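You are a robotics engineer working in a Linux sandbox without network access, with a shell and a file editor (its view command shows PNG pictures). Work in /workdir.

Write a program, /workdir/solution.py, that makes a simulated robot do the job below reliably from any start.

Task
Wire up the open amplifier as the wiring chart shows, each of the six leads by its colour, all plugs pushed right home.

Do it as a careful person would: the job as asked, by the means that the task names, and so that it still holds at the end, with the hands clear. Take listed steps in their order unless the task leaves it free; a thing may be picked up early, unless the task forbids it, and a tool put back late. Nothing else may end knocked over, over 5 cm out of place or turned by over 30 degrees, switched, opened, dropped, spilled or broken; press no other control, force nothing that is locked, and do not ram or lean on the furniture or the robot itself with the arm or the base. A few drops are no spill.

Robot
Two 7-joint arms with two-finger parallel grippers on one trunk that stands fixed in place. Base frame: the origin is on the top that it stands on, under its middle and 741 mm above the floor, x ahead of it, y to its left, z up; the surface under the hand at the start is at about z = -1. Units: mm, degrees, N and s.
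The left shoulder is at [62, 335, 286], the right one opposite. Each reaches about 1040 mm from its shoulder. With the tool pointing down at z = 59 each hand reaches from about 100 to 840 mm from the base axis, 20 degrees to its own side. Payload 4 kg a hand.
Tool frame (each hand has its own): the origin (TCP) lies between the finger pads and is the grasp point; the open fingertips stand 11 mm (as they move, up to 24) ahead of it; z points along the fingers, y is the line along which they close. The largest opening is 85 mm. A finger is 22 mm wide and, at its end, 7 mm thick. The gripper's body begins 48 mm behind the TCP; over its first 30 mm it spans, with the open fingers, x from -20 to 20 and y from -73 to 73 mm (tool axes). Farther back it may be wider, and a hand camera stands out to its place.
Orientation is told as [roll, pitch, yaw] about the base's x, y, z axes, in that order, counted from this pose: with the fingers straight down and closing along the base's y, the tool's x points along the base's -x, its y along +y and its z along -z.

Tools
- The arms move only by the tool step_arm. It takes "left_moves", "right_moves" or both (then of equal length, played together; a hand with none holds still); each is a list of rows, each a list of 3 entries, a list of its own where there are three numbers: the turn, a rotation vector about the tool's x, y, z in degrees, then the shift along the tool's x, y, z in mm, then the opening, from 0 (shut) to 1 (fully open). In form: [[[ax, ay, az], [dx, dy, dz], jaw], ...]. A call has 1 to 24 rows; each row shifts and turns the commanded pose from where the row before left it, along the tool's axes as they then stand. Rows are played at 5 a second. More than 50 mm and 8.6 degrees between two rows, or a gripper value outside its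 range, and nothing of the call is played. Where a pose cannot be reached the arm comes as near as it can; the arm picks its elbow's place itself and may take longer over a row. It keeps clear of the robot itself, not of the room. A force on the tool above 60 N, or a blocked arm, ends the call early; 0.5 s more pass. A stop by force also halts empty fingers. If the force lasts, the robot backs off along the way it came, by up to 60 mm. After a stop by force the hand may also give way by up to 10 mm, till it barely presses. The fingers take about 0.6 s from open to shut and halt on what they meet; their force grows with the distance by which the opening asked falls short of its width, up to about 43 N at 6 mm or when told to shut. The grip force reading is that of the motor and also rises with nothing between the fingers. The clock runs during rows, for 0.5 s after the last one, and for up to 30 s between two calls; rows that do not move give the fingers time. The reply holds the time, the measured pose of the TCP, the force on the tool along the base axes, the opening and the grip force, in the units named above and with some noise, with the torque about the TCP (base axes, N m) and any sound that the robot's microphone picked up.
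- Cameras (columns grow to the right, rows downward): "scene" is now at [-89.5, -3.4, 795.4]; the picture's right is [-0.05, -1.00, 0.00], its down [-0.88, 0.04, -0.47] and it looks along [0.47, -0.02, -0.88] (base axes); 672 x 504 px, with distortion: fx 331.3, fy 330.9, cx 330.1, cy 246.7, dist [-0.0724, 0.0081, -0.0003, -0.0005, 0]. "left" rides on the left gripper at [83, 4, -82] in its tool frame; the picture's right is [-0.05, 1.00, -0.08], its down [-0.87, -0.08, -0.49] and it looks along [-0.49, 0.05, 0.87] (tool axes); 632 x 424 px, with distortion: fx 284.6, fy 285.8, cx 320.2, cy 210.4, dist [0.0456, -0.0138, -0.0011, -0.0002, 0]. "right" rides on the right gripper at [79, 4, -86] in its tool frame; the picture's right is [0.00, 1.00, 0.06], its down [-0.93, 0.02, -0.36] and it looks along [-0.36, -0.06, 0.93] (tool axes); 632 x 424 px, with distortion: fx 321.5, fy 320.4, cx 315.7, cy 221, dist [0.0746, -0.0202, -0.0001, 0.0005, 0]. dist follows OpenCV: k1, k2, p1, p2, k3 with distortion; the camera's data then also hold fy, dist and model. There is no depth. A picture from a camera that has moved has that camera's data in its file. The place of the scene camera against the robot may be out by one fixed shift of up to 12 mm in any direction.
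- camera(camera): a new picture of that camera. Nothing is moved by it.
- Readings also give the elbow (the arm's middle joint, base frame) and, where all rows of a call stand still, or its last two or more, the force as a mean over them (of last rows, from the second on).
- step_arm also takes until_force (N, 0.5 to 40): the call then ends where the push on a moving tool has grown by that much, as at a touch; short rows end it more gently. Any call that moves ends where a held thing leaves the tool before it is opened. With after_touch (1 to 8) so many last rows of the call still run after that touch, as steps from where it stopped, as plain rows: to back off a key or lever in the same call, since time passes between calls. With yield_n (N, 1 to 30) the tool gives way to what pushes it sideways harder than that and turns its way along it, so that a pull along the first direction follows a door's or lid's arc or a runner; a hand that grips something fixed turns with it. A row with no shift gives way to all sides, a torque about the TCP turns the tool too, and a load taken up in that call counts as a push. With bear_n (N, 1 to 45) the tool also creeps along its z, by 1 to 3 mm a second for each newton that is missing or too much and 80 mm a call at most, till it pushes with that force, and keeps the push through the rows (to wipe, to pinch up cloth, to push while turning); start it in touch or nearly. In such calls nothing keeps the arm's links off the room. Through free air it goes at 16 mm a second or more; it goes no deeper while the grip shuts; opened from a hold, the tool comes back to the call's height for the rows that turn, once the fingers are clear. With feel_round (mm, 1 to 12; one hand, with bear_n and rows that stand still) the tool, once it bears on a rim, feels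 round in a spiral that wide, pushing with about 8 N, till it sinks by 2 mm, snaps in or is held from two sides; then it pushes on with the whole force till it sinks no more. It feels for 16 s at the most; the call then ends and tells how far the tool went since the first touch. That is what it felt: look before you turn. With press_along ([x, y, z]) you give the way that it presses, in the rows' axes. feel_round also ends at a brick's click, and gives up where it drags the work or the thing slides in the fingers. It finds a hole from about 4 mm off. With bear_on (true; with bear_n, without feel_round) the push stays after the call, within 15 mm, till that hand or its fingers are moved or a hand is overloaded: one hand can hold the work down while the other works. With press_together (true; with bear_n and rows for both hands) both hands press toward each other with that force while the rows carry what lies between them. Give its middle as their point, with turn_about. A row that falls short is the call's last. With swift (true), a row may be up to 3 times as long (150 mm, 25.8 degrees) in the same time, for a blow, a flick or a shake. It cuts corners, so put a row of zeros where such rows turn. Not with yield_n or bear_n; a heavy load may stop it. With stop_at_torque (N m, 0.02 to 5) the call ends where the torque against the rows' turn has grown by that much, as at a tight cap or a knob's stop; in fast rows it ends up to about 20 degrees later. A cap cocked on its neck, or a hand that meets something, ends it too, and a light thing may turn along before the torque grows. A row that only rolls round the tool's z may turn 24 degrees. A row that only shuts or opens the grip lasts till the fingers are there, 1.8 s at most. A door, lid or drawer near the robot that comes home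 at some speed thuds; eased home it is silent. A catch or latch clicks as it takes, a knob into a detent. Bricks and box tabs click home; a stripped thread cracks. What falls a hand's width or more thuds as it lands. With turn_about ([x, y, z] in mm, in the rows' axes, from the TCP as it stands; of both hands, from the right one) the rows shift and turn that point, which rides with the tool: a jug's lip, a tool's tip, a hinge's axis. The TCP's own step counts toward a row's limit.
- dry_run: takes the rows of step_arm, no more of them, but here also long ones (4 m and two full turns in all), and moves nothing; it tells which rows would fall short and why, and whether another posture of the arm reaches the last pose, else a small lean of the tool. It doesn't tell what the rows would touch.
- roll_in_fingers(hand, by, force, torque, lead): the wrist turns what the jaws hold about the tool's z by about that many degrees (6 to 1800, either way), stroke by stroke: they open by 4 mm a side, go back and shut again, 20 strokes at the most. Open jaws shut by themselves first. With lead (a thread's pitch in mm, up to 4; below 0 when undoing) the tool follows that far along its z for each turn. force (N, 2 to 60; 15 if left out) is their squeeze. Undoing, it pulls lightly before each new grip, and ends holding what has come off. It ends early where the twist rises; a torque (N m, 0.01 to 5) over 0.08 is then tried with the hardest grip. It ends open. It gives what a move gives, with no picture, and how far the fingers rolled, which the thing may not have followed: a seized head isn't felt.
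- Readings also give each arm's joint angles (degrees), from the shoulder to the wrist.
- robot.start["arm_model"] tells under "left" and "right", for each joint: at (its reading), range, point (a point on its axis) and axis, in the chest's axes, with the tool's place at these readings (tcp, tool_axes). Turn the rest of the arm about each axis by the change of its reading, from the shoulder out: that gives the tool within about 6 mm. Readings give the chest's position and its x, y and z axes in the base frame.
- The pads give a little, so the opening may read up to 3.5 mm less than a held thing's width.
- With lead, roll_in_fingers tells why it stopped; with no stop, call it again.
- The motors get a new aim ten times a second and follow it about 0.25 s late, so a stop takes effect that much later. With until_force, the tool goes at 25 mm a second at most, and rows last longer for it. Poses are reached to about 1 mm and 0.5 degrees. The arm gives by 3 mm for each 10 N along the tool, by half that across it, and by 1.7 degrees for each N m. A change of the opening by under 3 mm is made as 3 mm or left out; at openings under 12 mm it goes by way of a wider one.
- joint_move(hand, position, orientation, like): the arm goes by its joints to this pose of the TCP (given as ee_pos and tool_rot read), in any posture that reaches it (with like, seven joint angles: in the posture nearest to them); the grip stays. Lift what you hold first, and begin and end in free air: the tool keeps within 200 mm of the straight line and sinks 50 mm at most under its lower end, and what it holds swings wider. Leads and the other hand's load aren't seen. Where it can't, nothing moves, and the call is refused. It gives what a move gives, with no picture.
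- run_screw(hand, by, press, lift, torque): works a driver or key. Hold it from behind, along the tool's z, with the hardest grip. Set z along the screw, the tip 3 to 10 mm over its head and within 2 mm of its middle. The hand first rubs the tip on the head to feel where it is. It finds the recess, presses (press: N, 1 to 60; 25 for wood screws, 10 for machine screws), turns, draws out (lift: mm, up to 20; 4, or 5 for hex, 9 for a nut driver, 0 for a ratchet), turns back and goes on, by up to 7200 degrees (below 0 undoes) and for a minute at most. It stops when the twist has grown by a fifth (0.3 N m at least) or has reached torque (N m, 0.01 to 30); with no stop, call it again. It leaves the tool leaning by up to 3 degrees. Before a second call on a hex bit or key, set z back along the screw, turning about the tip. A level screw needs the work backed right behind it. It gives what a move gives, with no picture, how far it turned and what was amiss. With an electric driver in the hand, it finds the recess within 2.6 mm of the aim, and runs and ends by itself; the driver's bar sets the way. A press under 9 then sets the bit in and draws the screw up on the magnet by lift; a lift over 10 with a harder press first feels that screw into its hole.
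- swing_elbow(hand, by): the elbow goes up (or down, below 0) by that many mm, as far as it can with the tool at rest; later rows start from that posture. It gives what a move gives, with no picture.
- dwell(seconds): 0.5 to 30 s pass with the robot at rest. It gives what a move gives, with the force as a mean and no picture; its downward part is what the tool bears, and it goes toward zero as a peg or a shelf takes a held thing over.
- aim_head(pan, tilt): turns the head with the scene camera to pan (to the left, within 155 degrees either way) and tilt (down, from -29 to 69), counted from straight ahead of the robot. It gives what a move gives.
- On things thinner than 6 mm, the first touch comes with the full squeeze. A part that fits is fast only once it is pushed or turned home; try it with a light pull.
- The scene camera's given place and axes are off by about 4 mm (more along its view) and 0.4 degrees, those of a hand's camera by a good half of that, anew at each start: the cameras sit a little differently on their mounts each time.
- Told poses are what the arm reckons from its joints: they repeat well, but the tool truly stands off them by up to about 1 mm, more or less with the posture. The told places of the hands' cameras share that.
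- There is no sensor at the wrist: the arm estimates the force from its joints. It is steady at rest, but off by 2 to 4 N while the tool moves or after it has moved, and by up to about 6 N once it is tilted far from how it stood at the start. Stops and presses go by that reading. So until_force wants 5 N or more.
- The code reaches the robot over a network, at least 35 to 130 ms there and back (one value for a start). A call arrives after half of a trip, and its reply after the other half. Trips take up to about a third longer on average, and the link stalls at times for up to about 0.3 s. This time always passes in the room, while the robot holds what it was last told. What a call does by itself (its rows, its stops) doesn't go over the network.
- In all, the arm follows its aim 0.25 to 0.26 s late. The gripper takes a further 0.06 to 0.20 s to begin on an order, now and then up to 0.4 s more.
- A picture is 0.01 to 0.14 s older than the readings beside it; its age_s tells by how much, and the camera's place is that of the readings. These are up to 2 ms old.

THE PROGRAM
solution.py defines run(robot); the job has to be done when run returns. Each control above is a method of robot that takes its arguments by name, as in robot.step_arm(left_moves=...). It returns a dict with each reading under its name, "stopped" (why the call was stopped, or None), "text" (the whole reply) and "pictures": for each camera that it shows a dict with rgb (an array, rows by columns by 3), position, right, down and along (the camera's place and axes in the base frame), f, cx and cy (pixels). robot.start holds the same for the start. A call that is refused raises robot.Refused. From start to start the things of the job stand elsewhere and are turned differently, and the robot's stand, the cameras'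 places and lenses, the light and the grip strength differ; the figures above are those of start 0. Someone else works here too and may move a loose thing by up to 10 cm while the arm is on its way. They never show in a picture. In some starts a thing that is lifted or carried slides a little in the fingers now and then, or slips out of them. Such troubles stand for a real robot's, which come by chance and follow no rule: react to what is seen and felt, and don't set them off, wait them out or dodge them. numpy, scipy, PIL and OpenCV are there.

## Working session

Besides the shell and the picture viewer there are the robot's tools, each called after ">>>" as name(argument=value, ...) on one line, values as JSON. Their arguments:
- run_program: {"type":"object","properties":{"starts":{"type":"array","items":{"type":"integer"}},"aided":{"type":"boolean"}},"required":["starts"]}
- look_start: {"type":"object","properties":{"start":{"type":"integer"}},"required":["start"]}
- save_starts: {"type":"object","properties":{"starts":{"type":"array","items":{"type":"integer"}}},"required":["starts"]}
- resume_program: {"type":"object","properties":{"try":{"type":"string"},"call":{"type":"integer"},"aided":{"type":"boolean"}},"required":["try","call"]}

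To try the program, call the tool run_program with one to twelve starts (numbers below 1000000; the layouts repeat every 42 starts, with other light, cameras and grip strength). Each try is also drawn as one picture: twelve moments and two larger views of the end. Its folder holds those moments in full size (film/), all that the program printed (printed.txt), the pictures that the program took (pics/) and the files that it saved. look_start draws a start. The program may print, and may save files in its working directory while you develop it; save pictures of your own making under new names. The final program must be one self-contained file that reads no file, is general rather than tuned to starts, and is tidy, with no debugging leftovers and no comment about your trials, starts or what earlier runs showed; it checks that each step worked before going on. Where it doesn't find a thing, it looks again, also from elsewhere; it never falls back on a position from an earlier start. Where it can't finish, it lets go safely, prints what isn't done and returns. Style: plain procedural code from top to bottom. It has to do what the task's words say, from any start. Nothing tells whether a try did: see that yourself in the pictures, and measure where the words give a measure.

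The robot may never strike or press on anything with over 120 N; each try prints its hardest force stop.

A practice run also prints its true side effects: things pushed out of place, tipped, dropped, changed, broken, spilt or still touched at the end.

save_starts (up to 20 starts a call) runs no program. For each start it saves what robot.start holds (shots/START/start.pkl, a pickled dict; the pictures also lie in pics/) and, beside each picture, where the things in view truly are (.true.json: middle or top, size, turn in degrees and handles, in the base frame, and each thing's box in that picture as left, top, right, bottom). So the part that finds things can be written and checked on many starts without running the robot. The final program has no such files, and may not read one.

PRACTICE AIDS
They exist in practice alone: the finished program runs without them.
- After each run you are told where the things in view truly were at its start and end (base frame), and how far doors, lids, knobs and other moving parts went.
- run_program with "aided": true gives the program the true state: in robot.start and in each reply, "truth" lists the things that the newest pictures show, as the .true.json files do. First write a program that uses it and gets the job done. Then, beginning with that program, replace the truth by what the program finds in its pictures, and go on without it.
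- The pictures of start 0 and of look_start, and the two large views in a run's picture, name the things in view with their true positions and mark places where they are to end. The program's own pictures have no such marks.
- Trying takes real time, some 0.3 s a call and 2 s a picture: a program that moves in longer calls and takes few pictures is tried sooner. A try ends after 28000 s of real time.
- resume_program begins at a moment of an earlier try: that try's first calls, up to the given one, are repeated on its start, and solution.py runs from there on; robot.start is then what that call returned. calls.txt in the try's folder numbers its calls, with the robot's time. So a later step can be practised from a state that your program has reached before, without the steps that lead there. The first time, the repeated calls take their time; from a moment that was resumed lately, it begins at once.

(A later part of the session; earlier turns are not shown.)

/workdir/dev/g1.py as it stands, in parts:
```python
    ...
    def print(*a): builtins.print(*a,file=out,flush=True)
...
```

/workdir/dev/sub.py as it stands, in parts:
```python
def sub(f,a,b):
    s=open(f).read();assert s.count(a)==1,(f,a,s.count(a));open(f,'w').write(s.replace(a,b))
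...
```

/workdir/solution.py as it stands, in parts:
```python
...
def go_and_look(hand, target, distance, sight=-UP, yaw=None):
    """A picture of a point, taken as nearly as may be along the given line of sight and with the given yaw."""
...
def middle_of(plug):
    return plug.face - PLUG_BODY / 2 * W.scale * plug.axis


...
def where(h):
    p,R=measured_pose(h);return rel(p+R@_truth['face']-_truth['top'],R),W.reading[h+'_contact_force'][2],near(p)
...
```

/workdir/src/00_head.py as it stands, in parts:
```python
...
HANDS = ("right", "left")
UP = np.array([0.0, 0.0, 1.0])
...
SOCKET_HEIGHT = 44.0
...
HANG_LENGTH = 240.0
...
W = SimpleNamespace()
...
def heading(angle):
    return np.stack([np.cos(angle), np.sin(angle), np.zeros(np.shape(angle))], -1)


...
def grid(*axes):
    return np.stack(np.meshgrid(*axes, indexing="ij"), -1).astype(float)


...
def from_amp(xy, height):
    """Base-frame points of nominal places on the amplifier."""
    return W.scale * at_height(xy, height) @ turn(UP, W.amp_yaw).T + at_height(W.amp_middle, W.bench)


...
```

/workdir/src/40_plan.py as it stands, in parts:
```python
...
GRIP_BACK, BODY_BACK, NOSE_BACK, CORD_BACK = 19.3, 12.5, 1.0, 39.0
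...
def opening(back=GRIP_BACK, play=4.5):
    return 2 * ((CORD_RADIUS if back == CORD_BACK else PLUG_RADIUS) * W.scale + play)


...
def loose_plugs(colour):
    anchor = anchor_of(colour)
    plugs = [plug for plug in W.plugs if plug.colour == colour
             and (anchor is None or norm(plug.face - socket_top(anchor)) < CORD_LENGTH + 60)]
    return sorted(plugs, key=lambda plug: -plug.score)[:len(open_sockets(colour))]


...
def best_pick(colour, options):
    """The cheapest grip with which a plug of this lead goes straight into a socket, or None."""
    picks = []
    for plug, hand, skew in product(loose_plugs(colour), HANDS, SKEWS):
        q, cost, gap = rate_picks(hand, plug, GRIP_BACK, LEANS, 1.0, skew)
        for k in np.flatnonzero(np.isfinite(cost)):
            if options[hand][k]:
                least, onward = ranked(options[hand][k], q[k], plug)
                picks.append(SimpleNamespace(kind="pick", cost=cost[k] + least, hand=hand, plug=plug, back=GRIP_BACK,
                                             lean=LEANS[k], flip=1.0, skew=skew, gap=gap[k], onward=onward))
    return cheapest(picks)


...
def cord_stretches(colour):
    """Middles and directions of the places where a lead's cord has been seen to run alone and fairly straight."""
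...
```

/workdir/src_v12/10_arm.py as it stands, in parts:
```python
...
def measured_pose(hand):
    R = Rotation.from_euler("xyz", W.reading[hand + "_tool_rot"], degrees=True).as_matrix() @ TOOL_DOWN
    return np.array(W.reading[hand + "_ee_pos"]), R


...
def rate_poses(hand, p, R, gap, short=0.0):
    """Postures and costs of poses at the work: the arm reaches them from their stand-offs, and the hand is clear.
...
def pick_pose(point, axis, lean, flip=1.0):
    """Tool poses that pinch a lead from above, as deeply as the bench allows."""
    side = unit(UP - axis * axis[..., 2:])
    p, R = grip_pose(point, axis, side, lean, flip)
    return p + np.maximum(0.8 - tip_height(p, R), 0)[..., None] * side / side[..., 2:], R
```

```bash
cd /workdir; cat src/30_see.py
```

```text
# ---------------------------------------------------------------- pictures

# The middle of what a hand's camera sees past the fingers, in the tool's axes.
SIGHT = unit([-0.21, 0.0, 1.0])


def as_view(camera, told):
    view = SimpleNamespace(camera=camera, rgb=np.asarray(told["rgb"], np.float32), place=np.array(told["position"]),
                           axes=np.array([told["right"], told["down"], told["along"]]),
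                           focal=np.array([told["f"], told.get("fy", told["f"])]),
                           centre=np.array([told["cx"], told["cy"]]), dist=told.get("dist", np.zeros(5)))
    view.free = np.ones(view.rgb.shape[:2], np.uint8)
    if camera in HANDS:
        p, R = measured_pose(camera)
        half = W.reading[camera + "_finger_gap"] / 2
        tip = FINGERTIP - 12 * (2 * half / FULL_GAP) ** 2
        pad = box_points((-12, 12), (half - 0.5, half + 10), (tip - 38, tip + 1), 99)
        knuckle = box_points((-18, 18), (half + 2, half + 26), (tip - 56, tip - 40), 99)
        link = np.vstack([knuckle, box_points((-19, 19), (14, 58 + half / 2), (-62, -56), 99)])
        for part in (pad, np.vstack([pad[pad[:, 2] < 0], knuckle]), link):
            for way in (1, -1):
                outline = project(view, p + (part * [1, way, 1]) @ R.T)
                cv2.fillConvexPoly(view.free, cv2.convexHull(np.rint(outline).astype(np.int32)), 0)
    return view


def take(camera):
    return as_view(camera, W.robot.camera(camera=camera)["pictures"][camera])


def project(view, points):
    """Pixels of base-frame points, with what is known of the error in the camera's mounting taken out."""
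    fix = W.camera_fix[view.camera]
    seen = ((points - view.place) @ view.axes.T - fix[:3]) @ Rotation.from_rotvec(fix[3:]).as_matrix()
    x, y = np.moveaxis(np.clip(seen[..., :2] / np.maximum(seen[..., 2:], 1e-3), -1.6, 1.6), -1, 0)
    k1, k2, p1, p2, k3 = view.dist
    r2 = x * x + y * y
    radial = 1 + r2 * (k1 + r2 * (k2 + r2 * k3))
    return view.centre + view.focal * np.stack([x * radial + 2 * p1 * x * y + p2 * (r2 + 2 * x * x),
                                                y * radial + p1 * (r2 + 2 * y * y) + 2 * p2 * x * y], -1)


def sample(view, points):
    """The colours at a sheet of points, and which of the points are in the picture and not behind the fingers."""
    pixels = project(view, points).astype(np.float32)
    return (cv2.remap(view.rgb, pixels, None, cv2.INTER_LINEAR, borderMode=cv2.BORDER_REPLICATE),
            cv2.remap(view.free, pixels, None, cv2.INTER_NEAREST) > 0)


def in_sight(eye, points):
    """Whether nothing that is known to stand on the bench lies between low points and an eye."""
    ray = eye - points
    clear = np.ones(ray.shape[:-1], bool)
    for rise in (0, 12, 24, 32, 52, 100, 170, 260):
        on_ray = points + ray * np.minimum(rise / ray[..., 2:], 1)
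        clear &= W.heights[0][cells(on_ray)] < on_ray[..., 2] - W.bench + (-4 if rise else 1)
    return clear


def go_and_look(hand, target, distance, sight=-UP, yaw=None):
    """A picture of a point, taken as nearly as may be along the given line of sight and with the given yaw."""
    g = grid(np.radians(np.arange(0, 360, 20)), (-0.5, -0.25, 0, 0.25, 0.5), (-0.5, -0.25, 0, 0.25, 0.5), (1, 1.25))
    g = g.reshape(-1, 4)
    level = turn(UP, g[:, 0]) @ TOOL_DOWN
    along = unit(unit(sight) + at_height(g[:, 1:3], 0.0))
    spin = np.cross(level @ SIGHT, along)
    R = Rotation.from_rotvec(unit(spin) * np.arcsin(norm(spin))[:, None]).as_matrix() @ level
    eye = target - distance * g[:, 3:] * along
    p = eye - R @ W.camera_mount[hand]
    q, cost = postures(hand, p, R)
    tips, body, loops = hand_clearance(hand, p, R, FULL_GAP)
    cost += np.where((np.minimum(tips, body) > 35) & (loops > 10) & in_sight(eye, target), 0, np.inf)
    cost += 4 * norm(g[:, 1:3]) + 4 * g[:, 3] + np.abs(q - joints(hand)).max(-1) / 90
    if yaw is not None:
        cost -= 3 * np.cos(g[:, 0] - yaw)
    for i in np.argsort(cost)[:8]:
        if np.isfinite(cost[i]) and go_to(hand, p[i], R[i]):
            if W.gap[hand] < FULL_GAP:
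                set_gap(hand, FULL_GAP)
            return take(hand)
    return None


# ---------------------------------------------------------------- the amplifier and its chart

def features(rgb):
    """Two colour differences and the local contrast: what stays the same under any light."""
    log = np.log(rgb.astype(np.float32) + 12)
    light = 0.6 * log.mean(-1)
    return np.dstack([log[..., 0] - log[..., 1], log[..., 2] - log[..., 1], light - cv2.blur(light, (15, 15))])


def drawing(xy, as_chart):
    """How the amplifier, or its drawing on the chart, looks at nominal places."""
    rgb = np.full(xy.shape[:-1] + (3,), 240 if as_chart else 120, np.float32)
    if as_chart:
        rgb[in_box(xy, CASE_PARTS[0][0])] = 205
    for box, colour in BOARDS:
        rgb[in_box(xy, box)] = 0.45 * np.array(colour) + 125 if as_chart else colour
    if not as_chart:
        rgb[np.abs(xy[..., None, :] - SOCKETS).max(-1).min(-1) < 9] = (190, 190, 175)
    return features(cv2.GaussianBlur(rgb, (0, 0), 1.5))


def spot_amp(view):
    """Finds the amplifier roughly by the pattern of its boards."""
    xy = grid(np.arange(-40, 760, 3), np.arange(-600, 900, 3))
    seen = features(sample(view, at_height(xy, W.bench + 32))[0])
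    patch = grid(np.arange(-180, 181, 3), np.arange(-180, 181, 3))
    finds = []
    for yaw in np.radians(np.arange(-45, 46, 3)):
        local = patch @ turn(UP, yaw)[:2, :2]
        mask = in_box(local, CASE_PARTS[0][0], -7).astype(np.float32)
        match = np.nan_to_num(cv2.matchTemplate(seen, drawing(local, False), cv2.TM_CCOEFF_NORMED, mask=mask),
                              posinf=0, neginf=0)
        finds.append((match.max(), yaw, xy[np.unravel_index(match.argmax(), match.shape)] + 180))
    score, yaw, middle = max(finds, key=lambda find: find[0])
    if score > 0.55:
        W.amp_yaw, W.amp_middle = yaw, middle
    return score > 0.55


def find_holes(view, search, sockets=None):
    """The empty sockets that the picture shows near where they are expected: numbers, pixels and colours."""
    step = 0.4
    span = step * np.arange(-round((search + 7.2) / step), round((search + 7.2) / step) + 1)
    radius = norm(grid(np.arange(-18, 19), np.arange(-18, 19))) * step
    holes = []
    for socket in set(range(len(SOCKETS))) - set(W.seated) if sockets is None else sockets:
        rgb, free = sample(view, from_amp(SOCKETS[socket] + grid(span, span), SOCKET_HEIGHT))
        pattern = np.clip(radius - (2.3 if socket in JACK_SOCKETS else 3.25), -0.6, 0.6).astype(np.float32)
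        match = cv2.matchTemplate(rgb.min(-1), pattern, cv2.TM_CCOEFF_NORMED)
        i, j = np.unravel_index(match.argmax(), match.shape)
        if match[i, j] < 0.8 or min(i, j) == 0 or max(i, j) == len(match) - 1 or not free[i:i + 37, j:j + 37].all():
            continue
        fine = [(a - c) / (2 * (a + c - 2 * b)) for a, b, c in (match[i - 1:i + 2, j], match[i, j - 1:j + 2])]
        place = SOCKETS[socket] + span[[i + 18, j + 18]] + step * np.array(fine)
        holes.append((socket, project(view, from_amp(place, SOCKET_HEIGHT)),
                      np.median(rgb[i:i + 37, j:j + 37][radius > 5], 0)))
    return holes


def hole_misses(view, holes, offset):
    return project(view, socket_top([hole[0] for hole in holes]) + offset) - [hole[1] for hole in holes]


def fit_amp(sightings, calibrate):
    """Fits the amplifier's place to the holes seen in pictures.

    With calibrate, also its size, the bench's height and the errors in the mounting of the hands' cameras.
    """
    before = np.r_[W.amp_middle, 150 * W.amp_yaw, W.bench]
    spread = np.array([2.0, 2.0, 3.5, 0.004, 0.004, 0.004])

    def misses(x):
        W.amp_middle, W.amp_yaw = x[:2], x[2] / 150
        if calibrate:
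            W.bench, W.scale = x[3], 1 + 0.06 * x[4]
            W.camera_fix.update(zip(HANDS, x[5:17].reshape(2, 6) * spread))
        return np.vstack([hole_misses(*seen, 0.5 * offset) for seen, offset in zip(sightings, x[17:].reshape(-1, 3))])

    fit = least_squares(lambda x: np.r_[misses(x).ravel() / 0.15, (x[:4] - before) / 20, x[4:]],
                        np.r_[before, np.zeros(13 + 3 * len(sightings))], loss="soft_l1", f_scale=2.0)
    return np.median(norm(misses(fit.x)))


def chart_points(xy, chart):
    slope = np.sin(chart.lean) * heading(chart.yaw) + np.cos(chart.lean) * UP
    return at_height(chart.foot, W.bench) + chart.scale * ((xy[..., :1] - CHART_SHEET[0]) * slope
                                                           + xy[..., 1:] * heading(chart.yaw + np.pi / 2))


def spot_chart(view):
    """Finds how the chart stands behind the amplifier."""
    xy = grid(np.arange(-99, 106, 3), np.arange(-168, 169, 3))

    def plain(image):
        return unit((image - image.mean((0, 1))).ravel())

    def chart_of(x):
        return SimpleNamespace(foot=x[:2], yaw=x[2] / 200, scale=x[3] / 150, lean=x[4] / 200)

    def misses(x, blur):
        rgb = sample(view, chart_points(xy, chart_of(x)))[0]
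        return np.r_[plain(features(cv2.GaussianBlur(rgb, (0, 0), blur))) - wanted, (x[3:] - (183, 105)) / 400]

    wanted = plain(drawing(xy, True))
    guesses = grid(W.amp_middle[0] + np.arange(90, 290, 20), W.amp_middle[1] + np.arange(-120, 121, 24),
                   [0], [183], [105]).reshape(-1, 5)
    fits = []
    for x in sorted(guesses, key=lambda x: norm(misses(x, 4)))[:3]:
        for blur in (3, 1.5):
            x = least_squares(lambda y: misses(y - 1000, blur), x + 1000, diff_step=1e-3, max_nfev=25).x - 1000
        fits.append((1 - norm(misses(x, 1.5)) ** 2 / 2, chart_of(x)))
    return max(fits, key=lambda fit: fit[0])


def read_chart(view, chart):
    """The two sockets of each colour, by the dots on the chart; None if any of them is in doubt."""
    rgb, free = sample(view, chart_points(SOCKETS[:, None] + grid((-2, 0, 2), (-2, 0, 2)).reshape(-1, 2), chart))
    unlike = norm(tint(view, np.median(rgb, 1))[:, None] - np.repeat(list(TINTS.values()), 2, 0))
    sockets, slots = linear_sum_assignment(unlike)
    if not free.all() or (unlike[sockets, slots] > unlike.min(1) + 0.03).any():
        return None
    return {colour: tuple(sockets[slots // 2 == k].tolist()) for k, colour in enumerate(TINTS)}


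# ---------------------------------------------------------------- the leads

TINTS = {"white": (-0.01, -0.01), "yellow": (0.195, 0.24), "red": (0.44, 0.02), "green": (-0.2, 0.2),
         "blue": (-0.24, -0.23), "purple": (0.005, -0.195)}
BENCH_TINT = np.array([-0.045, 0.012])
# What a cell of the ground map holds; the leads' colours count up from 1.
UNSEEN, FOREIGN, BARE = -2, -1, 0


def ground_code(colour):
    return 1 + list(TINTS).index(colour)


def tint(view, rgb):
    """Colours without their brightness, against the cream of the sockets."""
    balanced = rgb / W.white[view.camera] + 1
    return balanced @ np.array([[1, 0], [-0.5, 0.866], [-0.5, -0.866]]) / balanced.sum(-1, keepdims=True)


def likeness(view, rgb, free, colour, step):
    """For each point of a sheet, from 0 to 1, whether it has a lead's colour."""
    if colour == "white":
        light = (rgb / W.white[view.camera]).min(-1)
        filled = np.where(free, light, np.median(light[free]) if free.any() else 0)
        around = cv2.medianBlur(np.clip(filled, 1, 255).astype(np.uint8), 2 * int(30 / step) + 1)
        strength = (light / around - 1) / 0.7
        astray = norm(tint(view, rgb) - TINTS[colour]) / 0.055
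    else:
        seen, wanted = tint(view, rgb) - BENCH_TINT, TINTS[colour] - BENCH_TINT
        strength = seen @ wanted / (wanted @ wanted)
        astray = norm(seen - strength[..., None] * wanted) / (0.035 + 0.12 * norm(seen))
    return (np.clip((strength - 0.25) / 0.4, 0, 1) * np.clip((1.4 - astray) / 0.4, 0, 1) * free).astype(np.float32)


def paler_than_bench(view, rgb, free, points):
    """From 0 to 1, whether points lack the green of the bench behind them, as a white plug does even in the shade."""
    ray = points - view.place
    free = free & (W.heights[1][cells(view.place + ray * (W.bench - view.place[2]) / ray[..., 2:])] == 0)
    tints, light = tint(view, cv2.GaussianBlur(rgb, (0, 0), 1)), rgb.mean(-1)
    green = free & (norm(tints - BENCH_TINT) < np.minimum(norm(tints - TINTS["white"]), 0.04))
    if green.sum() < 500:
        return np.zeros(free.shape)
    bench = np.median(tints[green], 0)
    wanted = TINTS["white"] - bench
    pale = np.clip(((tints - bench) @ wanted / (wanted @ wanted) - 0.4) / 0.4, 0, 1)
    return pale * (free & (norm(tints - TINTS["white"]) < 0.05) & (light > 0.5 * np.median(light[green])))


def plug_points(face, axis, places):
    """Points given as (along the axis from the face, to the left) on plugs that lie flat."""
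    return face[..., None, :] + W.scale * (places[:, :1] * axis[..., None, :]
                                           + places[:, 1:] * np.cross(UP, axis)[..., None, :])


def find_plugs(colour, share, corner):
    """The plugs in a top view with one point to the millimetre: a body with a sleeve and a cord at one end."""
    thick = cv2.filter2D(share, -1, disc(4) / disc(4).sum())
    near_cord = cv2.dilate(share, disc(3))
    parts = ((share, (-22, -17, -12, -7, -3), (-4.5, 0, 4.5), 1.0), (share, (-27, -29, -31), (-1.5, 1.5), 0.5),
             (near_cord, (-36, -40, -44), (0,), 0.3), (share, (-22, -17, -12, -7, -3), (-9, 9), -0.7),
             (share, (3, 5), (-5.5, 5.5), -0.4), (share, (-29, -32), (-6.5, 6.5), -0.3), (share, (5, 16), (0,), -0.2))
    middles = 2 * np.argwhere(thick[::2, ::2] > 0.75)
    if not 0 < len(middles) < 4000:
        return []
    axis = heading(np.radians(np.arange(0, 360, 7.5)))
    face = at_height(middles, 0.0)[:, None] + PLUG_BODY / 2 * W.scale * axis
    means = []
    for image, along, across, _ in parts:
        points = plug_points(face, axis, grid(along, across).reshape(-1, 2))
        means.append(ndimage.map_coordinates(image, [points[..., 0], points[..., 1]], order=1).mean(-1))
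    score = sum(mean * part[3] for mean, part in zip(means, parts)) * (means[0] > 0.7) * (means[1] > 0.4)
    plugs = []
    while score.max() > 1.15:
        i, j = np.unravel_index(score.argmax(), score.shape)
        plugs.append(SimpleNamespace(colour=colour, face=corner + face[i, j], axis=axis[j], score=score[i, j]))
        score[segment_distance(middles, face[i, j, :2], (face[i, j] - 30 * axis[j])[:2]) < 9] = 0
    return plugs


def opened(mask, radius):
    """What is left of a mask where a disc of so many cells' radius fits into it."""
    return cv2.morphologyEx(mask.astype(np.uint8), cv2.MORPH_OPEN, disc(radius)) > 0


def survey(view):
    """Enters what a picture shows of the bench in the maps and in the list of loose plugs."""
    low, high = cells(view.place - 340), cells(view.place + 340)
    window = np.s_[low[0]:high[0], low[1]:high[1]]
    level = W.bench + PLUG_RADIUS * W.scale
    coarse = at_height(MAP_XY[window], level)
    seen = sample(view, coarse)[1] & (unit(view.place - coarse)[..., 2] > 0.64) & (off_case(coarse) < 330)
    seen &= in_sight(view.place, coarse) | W.clutter[window]
    if not seen.any():
        return
    fine = coarse[0, 0] + at_height(grid(*(np.arange(2 * size) for size in seen.shape)), 0.0)
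    rgb, free = sample(view, fine)
    free &= np.kron(ndimage.binary_dilation(seen, iterations=2), np.ones((2, 2), bool))
    tints = tint(view, cv2.blur(rgb, (5, 5))[::2, ::2])
    bench = np.median(np.vstack([tints[seen & (norm(tints - BENCH_TINT) < 0.035)], BENCH_TINT]), 0)
    off_bench = cv2.medianBlur(norm(tints - bench).astype(np.float32), 5)
    unknown = ((W.heights[0][window] == 0) | W.clutter[window]) & free[::2, ::2]
    wide = opened(ndimage.binary_fill_holes(opened(off_bench > 0.03, 2) & unknown), 8)
    things, _ = ndimage.label(wide)
    mere_loop = np.bincount(things.ravel(), off_bench.ravel() < 0.02) > 0.25 * np.bincount(things.ravel())
    wide = cv2.dilate((wide & ~mere_loop[things]).astype(np.uint8), disc(3)) > 0
    ground = np.where(off_bench < 0.03, BARE, FOREIGN)
    plugs = []
    for colour in TINTS:
        share = likeness(view, rgb, free, colour, 1.0)
        pieces, _ = ndimage.label(share > 0.3, np.ones((3, 3)))
        ground[((np.bincount(pieces.ravel()) > 40)[pieces] & (pieces > 0))[::2, ::2] & ~wide] = ground_code(colour)
        for plug in find_plugs(colour, share, coarse[0, 0]):
            distance = norm(coarse - plug.face + 12 * plug.axis)
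            alone = not wide[distance < 8].any() and (off_bench[distance < 35] < 0.03).mean() > 0.3
            if (alone or plug.score > 1.68) and (colour != "white" or seen[distance < 7].all()):
                plug.view = view
                plugs.append(plug)
    W.ground[window][seen] = ground[seen]
    whole = np.zeros_like(W.clutter)
    whole[window] = ndimage.binary_erosion(seen, iterations=3)
    kept = [old for old in W.plugs if not whole[cells([old.face, old.face - 35 * old.axis])].all()
            and all(norm(old.face - new.face) > 9 for new in plugs)]
    W.plugs = kept + plugs
    gaudy = ndimage.binary_fill_holes(opened(wide & (off_bench > 0.13), 2))
    for plug in W.plugs:
        gaudy &= norm(coarse - middle_of(plug)) > 32
    W.clutter[window][seen] = (gaudy & (off_case(coarse) > 60))[seen]


def middle_of(plug):
    return plug.face - PLUG_BODY / 2 * W.scale * plug.axis


def sight_plug(view, plug, search):
    """Fits a plug's outline to a picture.  Gives the eye, the ray to the plug's middle and the normal of the plane
    in which its axis is seen, or None if the picture shows no such plug there."""
    ray = unit(middle_of(plug) - view.place)
    left = unit(np.cross(plug.axis, ray))
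    slant = abs(ray @ plug.axis) / norm(np.cross(ray, plug.axis))
    places = grid(np.arange(-40, 36, 0.5), np.arange(-32, 32, 0.5))
    points = middle_of(plug) + W.scale * places @ [plug.axis, left]
    rgb, free = sample(view, points)
    used = free & in_box(places, (-20, 16, -9, 9), search)
    if slant > 1.5 or used.sum() < 1500:
        return None
    share = likeness(view, rgb, free, plug.colour, 0.5)
    if plug.colour == "white":
        share = np.maximum(share, paler_than_bench(view, rgb, free, points))
    share, places = share[used], places[used]

    def outline(x, every=1):
        along, across = ((places[::every] - x[:2]) @ turn(UP, x[2] / 20)[:2, :2]).T
        bulge = slant * np.sqrt(np.maximum(PLUG_RADIUS ** 2 - across ** 2, 0))
        body = np.maximum(np.abs(across) - PLUG_RADIUS, np.abs(along) - PLUG_BODY / 2 - bulge)
        tail = np.abs(across) - np.interp(-along - PLUG_BODY / 2, (0, PLUG_SLEEVE, 9, 12, 14), (4, 2.8, 1.5, 1.5, -2))
        return 1 / (1 + np.exp(np.minimum(body, np.maximum(tail, along)) / 0.45))

    guesses = grid(range(-6, 7, 3), np.linspace(-search, search, 7), np.linspace(-search, search, 5)).reshape(-1, 3)
    guess = min(guesses, key=lambda x: norm(outline(x, 3) - share[::3]) ** 2 + 0.3 * x @ x)
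    x = least_squares(lambda x: outline(x) - share, guess + 0.1, loss="soft_l1", f_scale=0.3).x
    if outline(x).sum() < 1330 or outline(x) @ share < 0.6 * outline(x).sum():
        return None
    ray = unit(middle_of(plug) + W.scale * x[:2] @ [plug.axis, left] - view.place)
    return view.place, ray, unit(np.cross(heading(x[2] / 20)[:2] @ [plug.axis, left], ray))


def refine_plug(views, plug, search=5):
    """A plug as some pictures show it, or None.  Its tilt and height are kept where the pictures don't tell them."""
    sights = [sight for sight in (sight_plug(view, plug, search) for view in views) if sight]
    if not sights:
        return None
    eyes, rays, normals = map(np.array, zip(*sights))
    before = np.r_[middle_of(plug), np.arctan2(plug.axis[1], plug.axis[0]), np.arcsin(plug.axis[2])]

    def axis_of(x):
        return np.cos(x[4]) * heading(x[3]) + np.sin(x[4]) * UP

    x = least_squares(lambda x: np.r_[np.cross(rays, x[:3] - eyes).ravel(), 50 * normals @ axis_of(x),
                                      (x - before) * (0, 0, 0.08, 0, 3)], before).x
    return SimpleNamespace(colour=plug.colour, face=x[:3] + PLUG_BODY / 2 * W.scale * axis_of(x), axis=axis_of(x),
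                           score=plug.score, view=plug.view, parallax=norm(normals[:, None] - normals).max())


def resting_height(tilt):
    """How high the middle of a plug is while its front edge is on the bench."""
    return W.bench + W.scale * (PLUG_BODY / 2 * np.abs(np.sin(tilt)) + PLUG_RADIUS * np.cos(tilt))


def measure_plug(hand, plug, views):
    """Looks at a plug from its sides, since its cord may hold it aslant.  Adds new pictures to the given ones.
    One that lies against its mate can only be told from it from above."""
    if mate_within(plug, 22):
        return refine_plug(views[:1], plug)
    left = unit(np.cross(UP, plug.axis))
    left *= np.sign(left @ (views[0].place - plug.face)) or 1
    found = None
    for sight in (None, 0.8 * left - UP, -0.8 * left - UP):
        if sight is not None:
            views += filter(None, [go_and_look(hand, middle_of(plug), 210, sight)])
        found = refine_plug(views, plug, 11)
        found = found and refine_plug(views, found)
        if found and found.parallax > 0.45:
            break
    if not found or found.parallax < 0.25:
        return found and refine_plug(views[:1], plug)
    middle, tilt = middle_of(found), np.arcsin(found.axis[2])
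    if -0.05 < tilt < 0.1:
        found.axis, tilt = unit(found.axis * [1, 1, 0]), 0.0
    if middle[2] < resting_height(tilt) + 8 or not tilt:
        middle[2] = resting_height(tilt)
    found.face = middle + PLUG_BODY / 2 * W.scale * found.axis
    return found


def gap_under_plug(view, colour, top):
    """How far above a socket's top the plug that stands in it ends, as seen from low down.
    Below that its pin or a pinched cord shows, which lacks a coloured plug's tint and is darker than a white one."""
    toward = unit((view.place - top) * [1, 1, 0])
    heights = np.arange(6.4, -0.7, -0.2)
    front = top + PLUG_RADIUS * W.scale * turn(UP, np.linspace(-0.25, 0.25, 7)) @ toward + heights[:, None, None] * UP
    rgb = sample(view, front)[0].mean(1) + 10
    if colour == "white":
        own = np.log(rgb.mean(1)) + 10 * np.maximum(norm(tint(view, rgb)) - 0.05, 0)
    else:
        own = 3 * np.minimum(tint(view, rgb) @ unit(TINTS[colour]), 0.15)
    falls = np.minimum(own[:-6], np.median(own[:6])) - own[6:]
    return heights[3 + falls.argmax()] if falls.max() > 0.12 else 0.0


def plug_shows(view, socket):
    """Whether a socket is seen covered by the colour of its plug, with no dark hole in its middle."""
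    colour = next(colour for colour in W.wiring if socket in W.wiring[colour])
    places = grid(np.arange(-4.5, 4.6, 0.75), np.arange(-4.5, 4.6, 0.75))
    rgb, free = sample(view, from_amp(SOCKETS[socket] + places, SOCKET_HEIGHT))
    codes = 1 + norm(tint(view, rgb)[..., None, :] - 0.8 * np.array(list(TINTS.values()))).argmin(-1)
    light = rgb.mean(-1)
    return (free.all() and (codes[norm(places) < 4.7] == ground_code(colour)).mean() > 0.7
            and light[norm(places) < 2.5].min() > 0.62 * np.median(light))
```

```bash
cd /workdir; cat dev/mk.sh; cat dev/dbg.py | head -120; ls runs | tail -12
```

```text
cd /workdir; cat src/*.py dev/dbg.py > solution.py; python -m py_compile solution.py && date


# ---- debug wrappers
import pickle,time,traceback,json
_jo=open('joints.txt','w')
_out=open('log.txt','w');_t0=time.time();_log=[];_truth={}
np.set_printoptions(precision=1,suppress=True,linewidth=220)
def say(*a): print('%5.0f %4.0f'%(W.reading['time'],time.time()-_t0),*[round(float(x),2) if isinstance(x,(float,np.floating)) else x for x in a],file=_out,flush=True)
def wrap(name,after):
    f=globals()[name]
    def g(*a,**k):
        r=f(*a,**k);after(r,*a,**k);return r
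    globals()[name]=g
class Counted:
    def __init__(s,r): s.r=r;s.n=0
    def __getattr__(s,k):
        f=getattr(s.r,k)
        if k in('start','Refused'): return f
        def g(**kw):
            s.n+=1
            try: r=f(**kw)
            except s.r.Refused as e: say('  REFUSED',k,e);raise
            if k=='dry_run' and 'fall short' in r['text']: say('  dry',r['text'][:170])
            elif k!='dry_run' and k!='camera' and (r['stopped'] and 'until_force' not in kw or 'out of reach' in r['text']): say('  STOP',k,r['stopped'] or 'out of reach')
            if k=='step_arm' and kw.get('until_force')==SNAG_FORCE and r['stopped']: say('   felt',[r[h+'_contact_force'] for h in HANDS if h+'_moves' in kw])
            for so in list(getattr(W,'seated',[]))[:1]:
                a=[np.array(t['centre']) for t in r.get('truth') or [] if t['name']==W.seated[so]+' plug' and t.get('tilt',90)<15]
                if a and min(norm(x-_truth.get('amp',x)) for x in a)<40 or len(a)==2 or _truth.get('so')!=so and a:
                    if _truth.get('so')!=so: _truth.update(so=so,amp=min(a,key=lambda x:norm(x-socket_top(so))))
                    a=min(a,key=lambda x:norm(x-_truth['amp']))
                    if norm(a-_truth['amp'])>3.2: say('  AMP MOVED',a-_truth['amp'],k,[f.name for f in traceback.extract_stack()[-9:-2] if f.name not in('g','<genexpr>')],'call',s.n);_truth['amp']=a
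            if 'left_joint angles' in r and k not in('camera','dry_run'): print(json.dumps([s.n,k,r['time'],[r[h+'_joint angles'] for h in HANDS],[r[h+'_contact_force'] for h in HANDS],[r[h+'_finger_gap'] for h in HANDS],r['stopped'],[f.name for f in traceback.extract_stack()[-9:-2] if f.name not in('g','<genexpr>')],kw if k=='joint_move' or len(kw.get('left_moves') or kw.get('right_moves') or [])>3 else None]),file=_jo,flush=True)
            if r.get('heard'): say('  heard',r['heard'])
            return r
        return g
def take(camera):
    r=W.robot.camera(camera=camera);pic=r['pictures'][camera]
    _log.append((camera,pic,{k:v for k,v in W.reading.items() if k not in('pictures','truth')},r.get('truth')))
    _truth['now']=r.get('truth') or [];_truth['n']=W.robot.n
    return as_view(camera,pic)
def tr(colour): return [(t['centre'],t.get('tilt')) for t in _truth.get('now',[]) if t['name']==colour+' plug']
def hd(a): return int(np.degrees(np.arctan2(a[1],a[0])))
def pl(p): return '%s h%d t%d s%.2f'%(middle_of(p).round(),hd(p.axis),-np.degrees(np.arcsin(p.axis[2])),p.score)
def now(c): return [(t['centre'],t.get('tilt')) for t in W.reading.get('truth',[]) if t['name']==c+' plug']
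def near(p): return min(now(_truth['c']),key=lambda t:norm(t[0]-p),default=None)
wrap('study_bench',lambda r:say('study',r,W.amp_middle,np.degrees(W.amp_yaw),W.bench,'%.3f'%W.scale,[W.camera_fix[h][:3] for h in HANDS],{c:sum(p.colour==c for p in W.plugs) for c in TINTS}))
_ns=next_step
def next_step(c):
    _truth.update(c=c);r=_ns(c)
    say('find',c,r and r.kind,'#%d'%(len(_log)-1),[pl(p) for p in loose_plugs(c)],tr(c));return r
wrap('best_drag',lambda r,c,o:say('  DRAG',r and (r.hand,r.point,r.path[-1],round(r.gap),round(r.cost,1))))
wrap('drag_lead',lambda r,c,d:say('  dragged',now(c),'call',W.robot.n))
wrap('gap_under_plug',lambda r,v,c,t:(say('    GAP #%d'%(len(_log)-1),r,near(t),near(t) and near(t)[0][2]-t[2]),_gaps.append((len(_log)-1,t,_truth['c']))))
_gaps=[]
wrap('feel_along',lambda r,h,ps:r<len(ps) and say('  SNAG',[f.name for f in traceback.extract_stack()[-4:-2]],r,len(ps),force_on(h),measured_pose(h)[0],W.reading['stopped'],'call',W.robot.n))
wrap('best_pick',lambda r,c,o:say('  pick',r and (r.hand,pl(r.plug),'lean %d skew %.1f cost %.1f onward %.1f sock %d'%(r.lean,r.skew,r.cost,r.onward[0].cost,r.onward[0].socket))))
wrap('wiring_order',lambda r:say('order',r))
wrap('close_on',lambda r,h,p,R:holds(h) or say('    closed',W.gap[h],W.reading[h+'_finger_gap'],measured_pose(h)[0]-p))
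wrap('best_pull',lambda r,c,s:say('  PULL',r and (r.hand,r.socket,r.lean,r.cost)))
wrap('best_move',lambda r,c,o,s:say('  move',r and (r.hand,pl(r.plug),'back %d lean %d flip %d cost %.1f'%(r.back,r.lean,r.flip,r.cost),r.onward[0][0])))
wrap('refine_plug',lambda r,v,p,s=5:s==6 and say('    refine #%d'%(len(_log)-1),r and ((r.face-p.face)[:2],hd(r.axis)-hd(p.axis))))
def _tu(r,pick):
    h=pick.hand;p,R=measured_pose(h);_truth['tip']=tip_height(p,R);_truth['lean']=pick.lean
    say('  take_up',r if r is not None else 'FAILED','skew',pick.skew,'back',pick.back,'gap',W.reading[h+'_finger_gap'],W.reading[h+'_grasp_force'],'tip z',tip_height(p,R),near(p),'call',W.robot.n)
wrap('take_up',_tu)
wrap('travel',lambda r,h,q,*a:r or say('  travel failed',h,joints(h),q))
wrap('go_to',lambda r,h,p,R:r or say('  go_to failed',h,p))
wrap('stand_aside',lambda r,h,*a:say('  STAND ASIDE',measured_pose(h)[0]))
wrap('take_standing',lambda r,h,*a:say('  take_standing',r,W.reading[h+'_finger_gap']))
wrap('pull_out',lambda r,h,*s:say('  pull_out',r,W.reading[h+'_finger_gap']))
wrap('go_and_look',lambda r,h,t,*a:r or say('  no view',h,t))
wrap('plan_delivery',lambda o,h,f,os:say('  route',o and 'sock %d side %d way %s %s %.1f rank %d/%d'%(o.socket,hd(o.side),o.landing is not None and (hd(o.landing),int(norm(o.landing)),float(o.swerve)),o.q.round(),o.cost,[x is o for x in os].index(True),len(os))))
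wrap('sight_socket',lambda r,ss,s:say('    sight #%d'%(len(_log)-1),r-socket_top(s),[x[0] for x in ss[-1][1]]) or _truth.update(top=r))
_ia=inspect_amp
def inspect_amp():
    a=dict(W.seated);m=W.amp_middle;_ia()
    if a!=W.seated or m is not W.amp_middle: say('INSPECT #%d'%(len(_log)-1),set(a)-set(W.seated),W.amp_middle-m)
_ph=push_home
def rel(e,R): return np.array([e@unit(-R[:,2]*[1,1,0]),e@R[:,1],e[2]])
def push_home(hand,c,face,o):
    socket,R=o.socket,o.R
    _truth['face']=face;_truth['first']=None;_truth['k']=0;_truth['sh']=0;r=_ph(hand,c,face,o);_truth.pop('face');t=near(socket_top(socket));f=_truth['first']
    say('  PUSH',socket,r,hand,'probes',_truth['k'],'shoulder',_truth['sh'],'lean',o.lean,'tip',_truth.get('tip'),'err',f and t and (rel(np.array(f[0])-t[0],R),f[1],t[1]),'call',W.robot.n);return r
def where(h):
    p,R=measured_pose(h);return rel(p+R@_truth['face']-_truth['top'],R),W.reading[h+'_contact_force'][2],near(p)
def _cd(r,h,p,R,rises):
    if 'face' in _truth and rises[-1]<0:
        _truth['k']+=1;say('    probe',*where(h))
        if _truth['first'] is None: _truth['first']=near(p)
wrap('come_down',_cd)
def _sh(r,h,by,*a,**k): _truth['peak']=max(_truth.get('peak',0),W.reading[h+'_contact_force'][2])
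wrap('shift',_sh)
wrap('touch_down',lambda r,h,m:(say('    touch',m,*where(h)),_truth.update(peak=0,sh=_truth['sh']+(m==14))))
_wi=press;_truth['tr']=[]
def press(h,most,*a):
    r=_wi(h,most,*a);say('    bear',most,r,*where(h),'|',' '.join(_truth['tr']));_truth['tr']=[];return r
def _bo(r,h,spot,f):
    w=where(h);_truth['tr'].append('%.1f,%.1f,%d,%s%s'%(w[0][0],w[0][2],r,w[2] and w[2][1],'!'*('snap' in W.sounds)))
wrap('bear_on',_bo)
def _ps(r,h,t,o,s,m): say('    finish',s,r,'|',' '.join(_truth['tr']));_truth['tr']=[];_truth['sh']=int(not s)
wrap('press_shoulder',_ps)
_run=run
def run(robot):
    try: _run(Counted(robot));say('END',W.seated)
    except Exception: traceback.print_exc(file=_out);_out.flush();raise
    finally: W.gaps=_gaps;pickle.dump((_log,{k:v for k,v in vars(W).items() if k not in('robot','heights','loops','reading','clutter','plugs')}),open('log.pkl','wb'))
wrap('plug_is_gone',lambda r,s:say('  GONE?',s,r,'#%d'%(len(_log)-1)))
_ll=cord_over
def lead_now(c): return [t['centre'] for t in _truth.get('now',[]) if t['name']==c+' lead']
wrap('best_turn_over',lambda r,c,cord:say('  TURNOVER',c,lead_now(c),r and (r.hand,r.point,r.path[-1],r.cost)))
def cord_over(s,c,*a):
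    n=len(_log);r=_ll(s,c,*a)
    if len(_log)>n: say('  LOOP?',s,c,r is not None,r is not None and (len(r),r.mean(0)-socket_top(s)),'#%d-%d'%(n,len(_log)-1))
    return r
wrap('plan_laying',lambda r,*a:r or say('  NO LAYING'))
_pl=plug_is_left
def plug_is_left(s):
    n=len(_log);r=_pl(s)
    if len(_log)>n: say('  LEFT?',s,r,'#%d-%d'%(n,len(_log)-1))
    return r
040_start300
040_start304
040_start326
040_start333
041_start302
041_start305
041_start306
041_start307
041_start327
041_start333
041_start344
041_start369
```

```bash
cd /workdir; cp -r src src_v13; cat src/*.py > solution.py; awk 'length>120{print FILENAME": "FNR": "length}' src/*.py; python - <<'E'
import ast,re,collections
s=open('solution.py').read();t=ast.parse(s)
names=collections.Counter(n.id for n in ast.walk(t) if isinstance(n,ast.Name) and isinstance(n.ctx,ast.Load))
for n in t.body:
    if isinstance(n,ast.FunctionDef):
        if not names[n.name]: print('unused fn',n.name)
        loads={x.id for x in ast.walk(n) if isinstance(x,ast.Name) and isinstance(x.ctx,ast.Load)}
        st={x.id for x in ast.walk(n) if isinstance(x,ast.Name) and isinstance(x.ctx,ast.Store)}|{a.arg for x in ast.walk(n) if isinstance(x,ast.arguments) for a in x.args}
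        u=st-loads-{'_'}
        if u: print('unused local',n.name,u)
    if isinstance(n,ast.Assign):
        for x in ast.walk(n):
            if isinstance(x,ast.Name) and isinstance(x.ctx,ast.Store) and not names[x.id]: print('unused const',x.id)
import builtins
defined={x.id for x in ast.walk(t) if isinstance(x,ast.Name) and isinstance(x.ctx,ast.Store)}|{x.name for x in ast.walk(t) if isinstance(x,ast.FunctionDef)}|{x.arg for x in ast.walk(t) if isinstance(x,ast.arg)}|set(dir(builtins))|{(a.asname or a.name) for x in ast.walk(t) if isinstance(x,(ast.Import,ast.ImportFrom)) for a in x.names}
print('undefined',set(names)-defined)
print(sorted(collections.Counter(re.findall(r'W\.(\w+)',s)).items(),key=lambda x:x[1])[:8])
E
```

```text
src/00_head.py: 43: 121
src/10_arm.py: 195: 121
src/40_plan.py: 294: 123
src/40_plan.py: 326: 121
src/40_plan.py: 332: 123
src/40_plan.py: 347: 122
src/50_job.py: 51: 121
src/50_job.py: 148: 122
src/50_job.py: 212: 122
src/50_job.py: 222: 123
src/50_job.py: 389: 123
src/50_job.py: 563: 123
src/50_job.py: 619: 121
src/50_job.py: 640: 121
unused fn run
undefined {'refusal'}
[('camera_mount', 3), ('camera_fix', 3), ('tried_landings', 3), ('doubted', 3), ('turned_over', 3), ('random', 4), ('white', 4), ('idle_force', 4)]
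```

```bash
cd /workdir; cat dev/sub.py; awk 'length>120{print FILENAME": "FNR": "$0}' src/*.py
```

```text
def sub(f,a,b):
    s=open(f).read();assert s.count(a)==1,(f,a,s.count(a));open(f,'w').write(s.replace(a,b))
def redef(f,name,b):
    import re
    s=open(f).read();m=re.search(r'^def %s\(.*?(?=^\n\n|\Z)'%name,s,re.S|re.M);assert m,name
    open(f,'w').write(s[:m.start()]+b.lstrip('\n')+s[m.end():] if b else s[:m.start()-2]+s[m.end():])
src/00_head.py: 43: # A plug at its nominal size.  Its place is the middle of the face that the pin stands on, its axis points along the pin.
src/10_arm.py: 195:                 + 2 * np.maximum(1 - q[:, 5] / 20, 0) + np.maximum(q[:, 0] - 80, 0) / 8 + np.where(clear > 8, 0, np.inf))
src/40_plan.py: 294:                 p, R = pick_pose(middles[best] - (back - BODY_BACK) * W.scale * axes[best], axes[best], leans[k], flips[k])
src/40_plan.py: 326:     holds_at = [(SimpleNamespace(colour=colour), point, axis, opening()) for point, axis in zip(*cord_stretches(colour))]
src/40_plan.py: 332:         lane = plug_points(np.linspace(point, ends, 50, axis=1)[:, 5:], heading(ways)[:, None], grid([0], (-12, 0, 12))[0])
src/40_plan.py: 347:                 end_q, total = rate_poses(hand, p[k] + pulls[best] + 10 * UP, np.tile(R[k], (len(best), 1, 1)), opening())
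src/50_job.py: 51:     """Closes the fingers on a plug that lies on the bench.  Gives the place of its face in the tool's frame, or None."""
src/50_job.py: 148:     plan[:, 2] = W.bench + HANG_LENGTH * W.scale + np.clip(np.maximum(W.heights[2][under], W.loops[under]).max(), 30, 130)
src/50_job.py: 212:     """Pushes on a plug whose pin is in its hole, from one offset after another, until it snaps.  Tells whether it has."""
src/50_job.py: 222:     """Whether a pin that has sunk is held up or snaps above a level, as one that has gone over the socket's edge isn't."""
src/50_job.py: 389:     """Brings the open hand near to a plug that stands in a socket.  Gives the socket's top as seen from there, or None."""
src/50_job.py: 563:     spots = [middle_of(plug) for plug in sorted(loose_plugs(colour), key=lambda plug: not guess or plug is not guess.plug)]
src/50_job.py: 619:     W.camera_mount = {hand: (robot.start["pictures"][hand]["position"] - measured_pose(hand)[0]) @ measured_pose(hand)[1]
src/50_job.py: 640:         for across, distance, yaw in ((0, 300, 0), (-60 * way, 240, way * np.pi / 2), (60 * way, 240, -way * np.pi / 2)):
```

```bash
cd /workdir; python - <<'E'
exec(open('dev/sub.py').read())
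sub('src/00_head.py',"# A plug at its nominal size.  Its place is the middle of the face that the pin stands on, its axis points along the pin.","# A plug at its nominal size.  Its place is the middle of the face that bears the pin, its axis points along the pin.")
sub('src/10_arm.py',"""                + 2 * np.maximum(1 - q[:, 5] / 20, 0) + np.maximum(q[:, 0] - 80, 0) / 8 + np.where(clear > 8, 0, np.inf))
        better = cost < least[todo]""","""                + 2 * np.maximum(1 - q[:, 5] / 20, 0) + np.maximum(q[:, 0] - 80, 0) / 8)
        better = (clear > 8) & (cost < least[todo])""")
sub('src/40_plan.py',"""            for k in np.flatnonzero(np.isfinite(cost)):
                p, R = pick_pose(middles[best] - (back - BODY_BACK) * W.scale * axes[best], axes[best], leans[k], flips[k])""","""            points = middles[best] - (back - BODY_BACK) * W.scale * axes[best]
            for k in np.flatnonzero(np.isfinite(cost)):
                p, R = pick_pose(points, axes[best], leans[k], flips[k])""")
sub('src/40_plan.py',"[(SimpleNamespace(colour=colour), point, axis, opening()) for point, axis in zip(*cord_stretches(colour))]","[(SimpleNamespace(colour=colour), *stretch, opening()) for stretch in zip(*cord_stretches(colour))]")
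sub('src/40_plan.py',"""heading(ways)[:, None], grid([0], (-12, 0, 12))[0])""","""heading(ways)[:, None],
                           grid([0], (-12, 0, 12))[0])""")
sub('src/40_plan.py',"""                end_q, total = rate_poses(hand, p[k] + pulls[best] + 10 * UP, np.tile(R[k], (len(best), 1, 1)), opening())""","""                turned = np.tile(R[k], (len(best), 1, 1))
                end_q, total = rate_poses(hand, p[k] + pulls[best] + 10 * UP, turned, opening())""")
sub('src/50_job.py','"""Closes the fingers on a plug that lies on the bench.  Gives the place of its face in the tool\'s frame, or None."""','"""Closes the fingers on a plug on the bench.  Gives the place of its face in the tool\'s frame, or None."""')
sub('src/50_job.py',"""    plan[:, 2] = W.bench + HANG_LENGTH * W.scale + np.clip(np.maximum(W.heights[2][under], W.loops[under]).max(), 30, 130)""","""    highest = np.maximum(W.heights[2][under], W.loops[under]).max()
    plan[:, 2] = W.bench + HANG_LENGTH * W.scale + np.clip(highest, 30, 130)""")
sub('src/50_job.py','"""Pushes on a plug whose pin is in its hole, from one offset after another, until it snaps.  Tells whether it has."""','"""Pushes on a plug whose pin is in its hole, from one offset after another.  Tells whether it has snapped."""')
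sub('src/50_job.py','''"""Whether a pin that has sunk is held up or snaps above a level, as one that has gone over the socket's edge isn't."""''','''"""Whether a pin that has sunk is held up or snaps above a level, unlike one that slid off the socket's edge."""''')
sub('src/50_job.py','''"""Brings the open hand near to a plug that stands in a socket.  Gives the socket's top as seen from there, or None."""''','''"""Brings the open hand near to a plug in a socket.  Gives the socket's top as seen from there, or None."""''')
sub('src/50_job.py',"""    spots = [middle_of(plug) for plug in sorted(loose_plugs(colour), key=lambda plug: not guess or plug is not guess.plug)]""","""    likely = sorted(loose_plugs(colour), key=lambda plug: not guess or plug is not guess.plug)
    spots = [middle_of(plug) for plug in likely]""")
sub('src/50_job.py',"""    W.camera_mount = {hand: (robot.start["pictures"][hand]["position"] - measured_pose(hand)[0]) @ measured_pose(hand)[1]
                      for hand in HANDS}""","""    W.camera_mount = {hand: (robot.start["pictures"][hand]["position"] - p) @ R
                      for hand, (p, R) in zip(HANDS, map(measured_pose, HANDS))}""")
sub('src/50_job.py',"""        for across, distance, yaw in ((0, 300, 0), (-60 * way, 240, way * np.pi / 2), (60 * way, 240, -way * np.pi / 2)):
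            view = go_and_look(hand, from_amp((-20, across), SOCKET_HEIGHT + 5), distance, (0, -across / 120, -1), yaw)""","""        for side, distance in ((0, 300), (way, 240), (-way, 240)):
            target = from_amp((-20, -60 * side), SOCKET_HEIGHT + 5)
            view = go_and_look(hand, target, distance, (0, side / 2, -1), side * np.pi / 2)""")
E
cat src/*.py > solution.py; awk 'length>120{print FILENAME": "FNR": "$0}' src/*.py; python -m py_compile solution.py; wc solution.py
```

```text
  2149  13756 104820 solution.py
```

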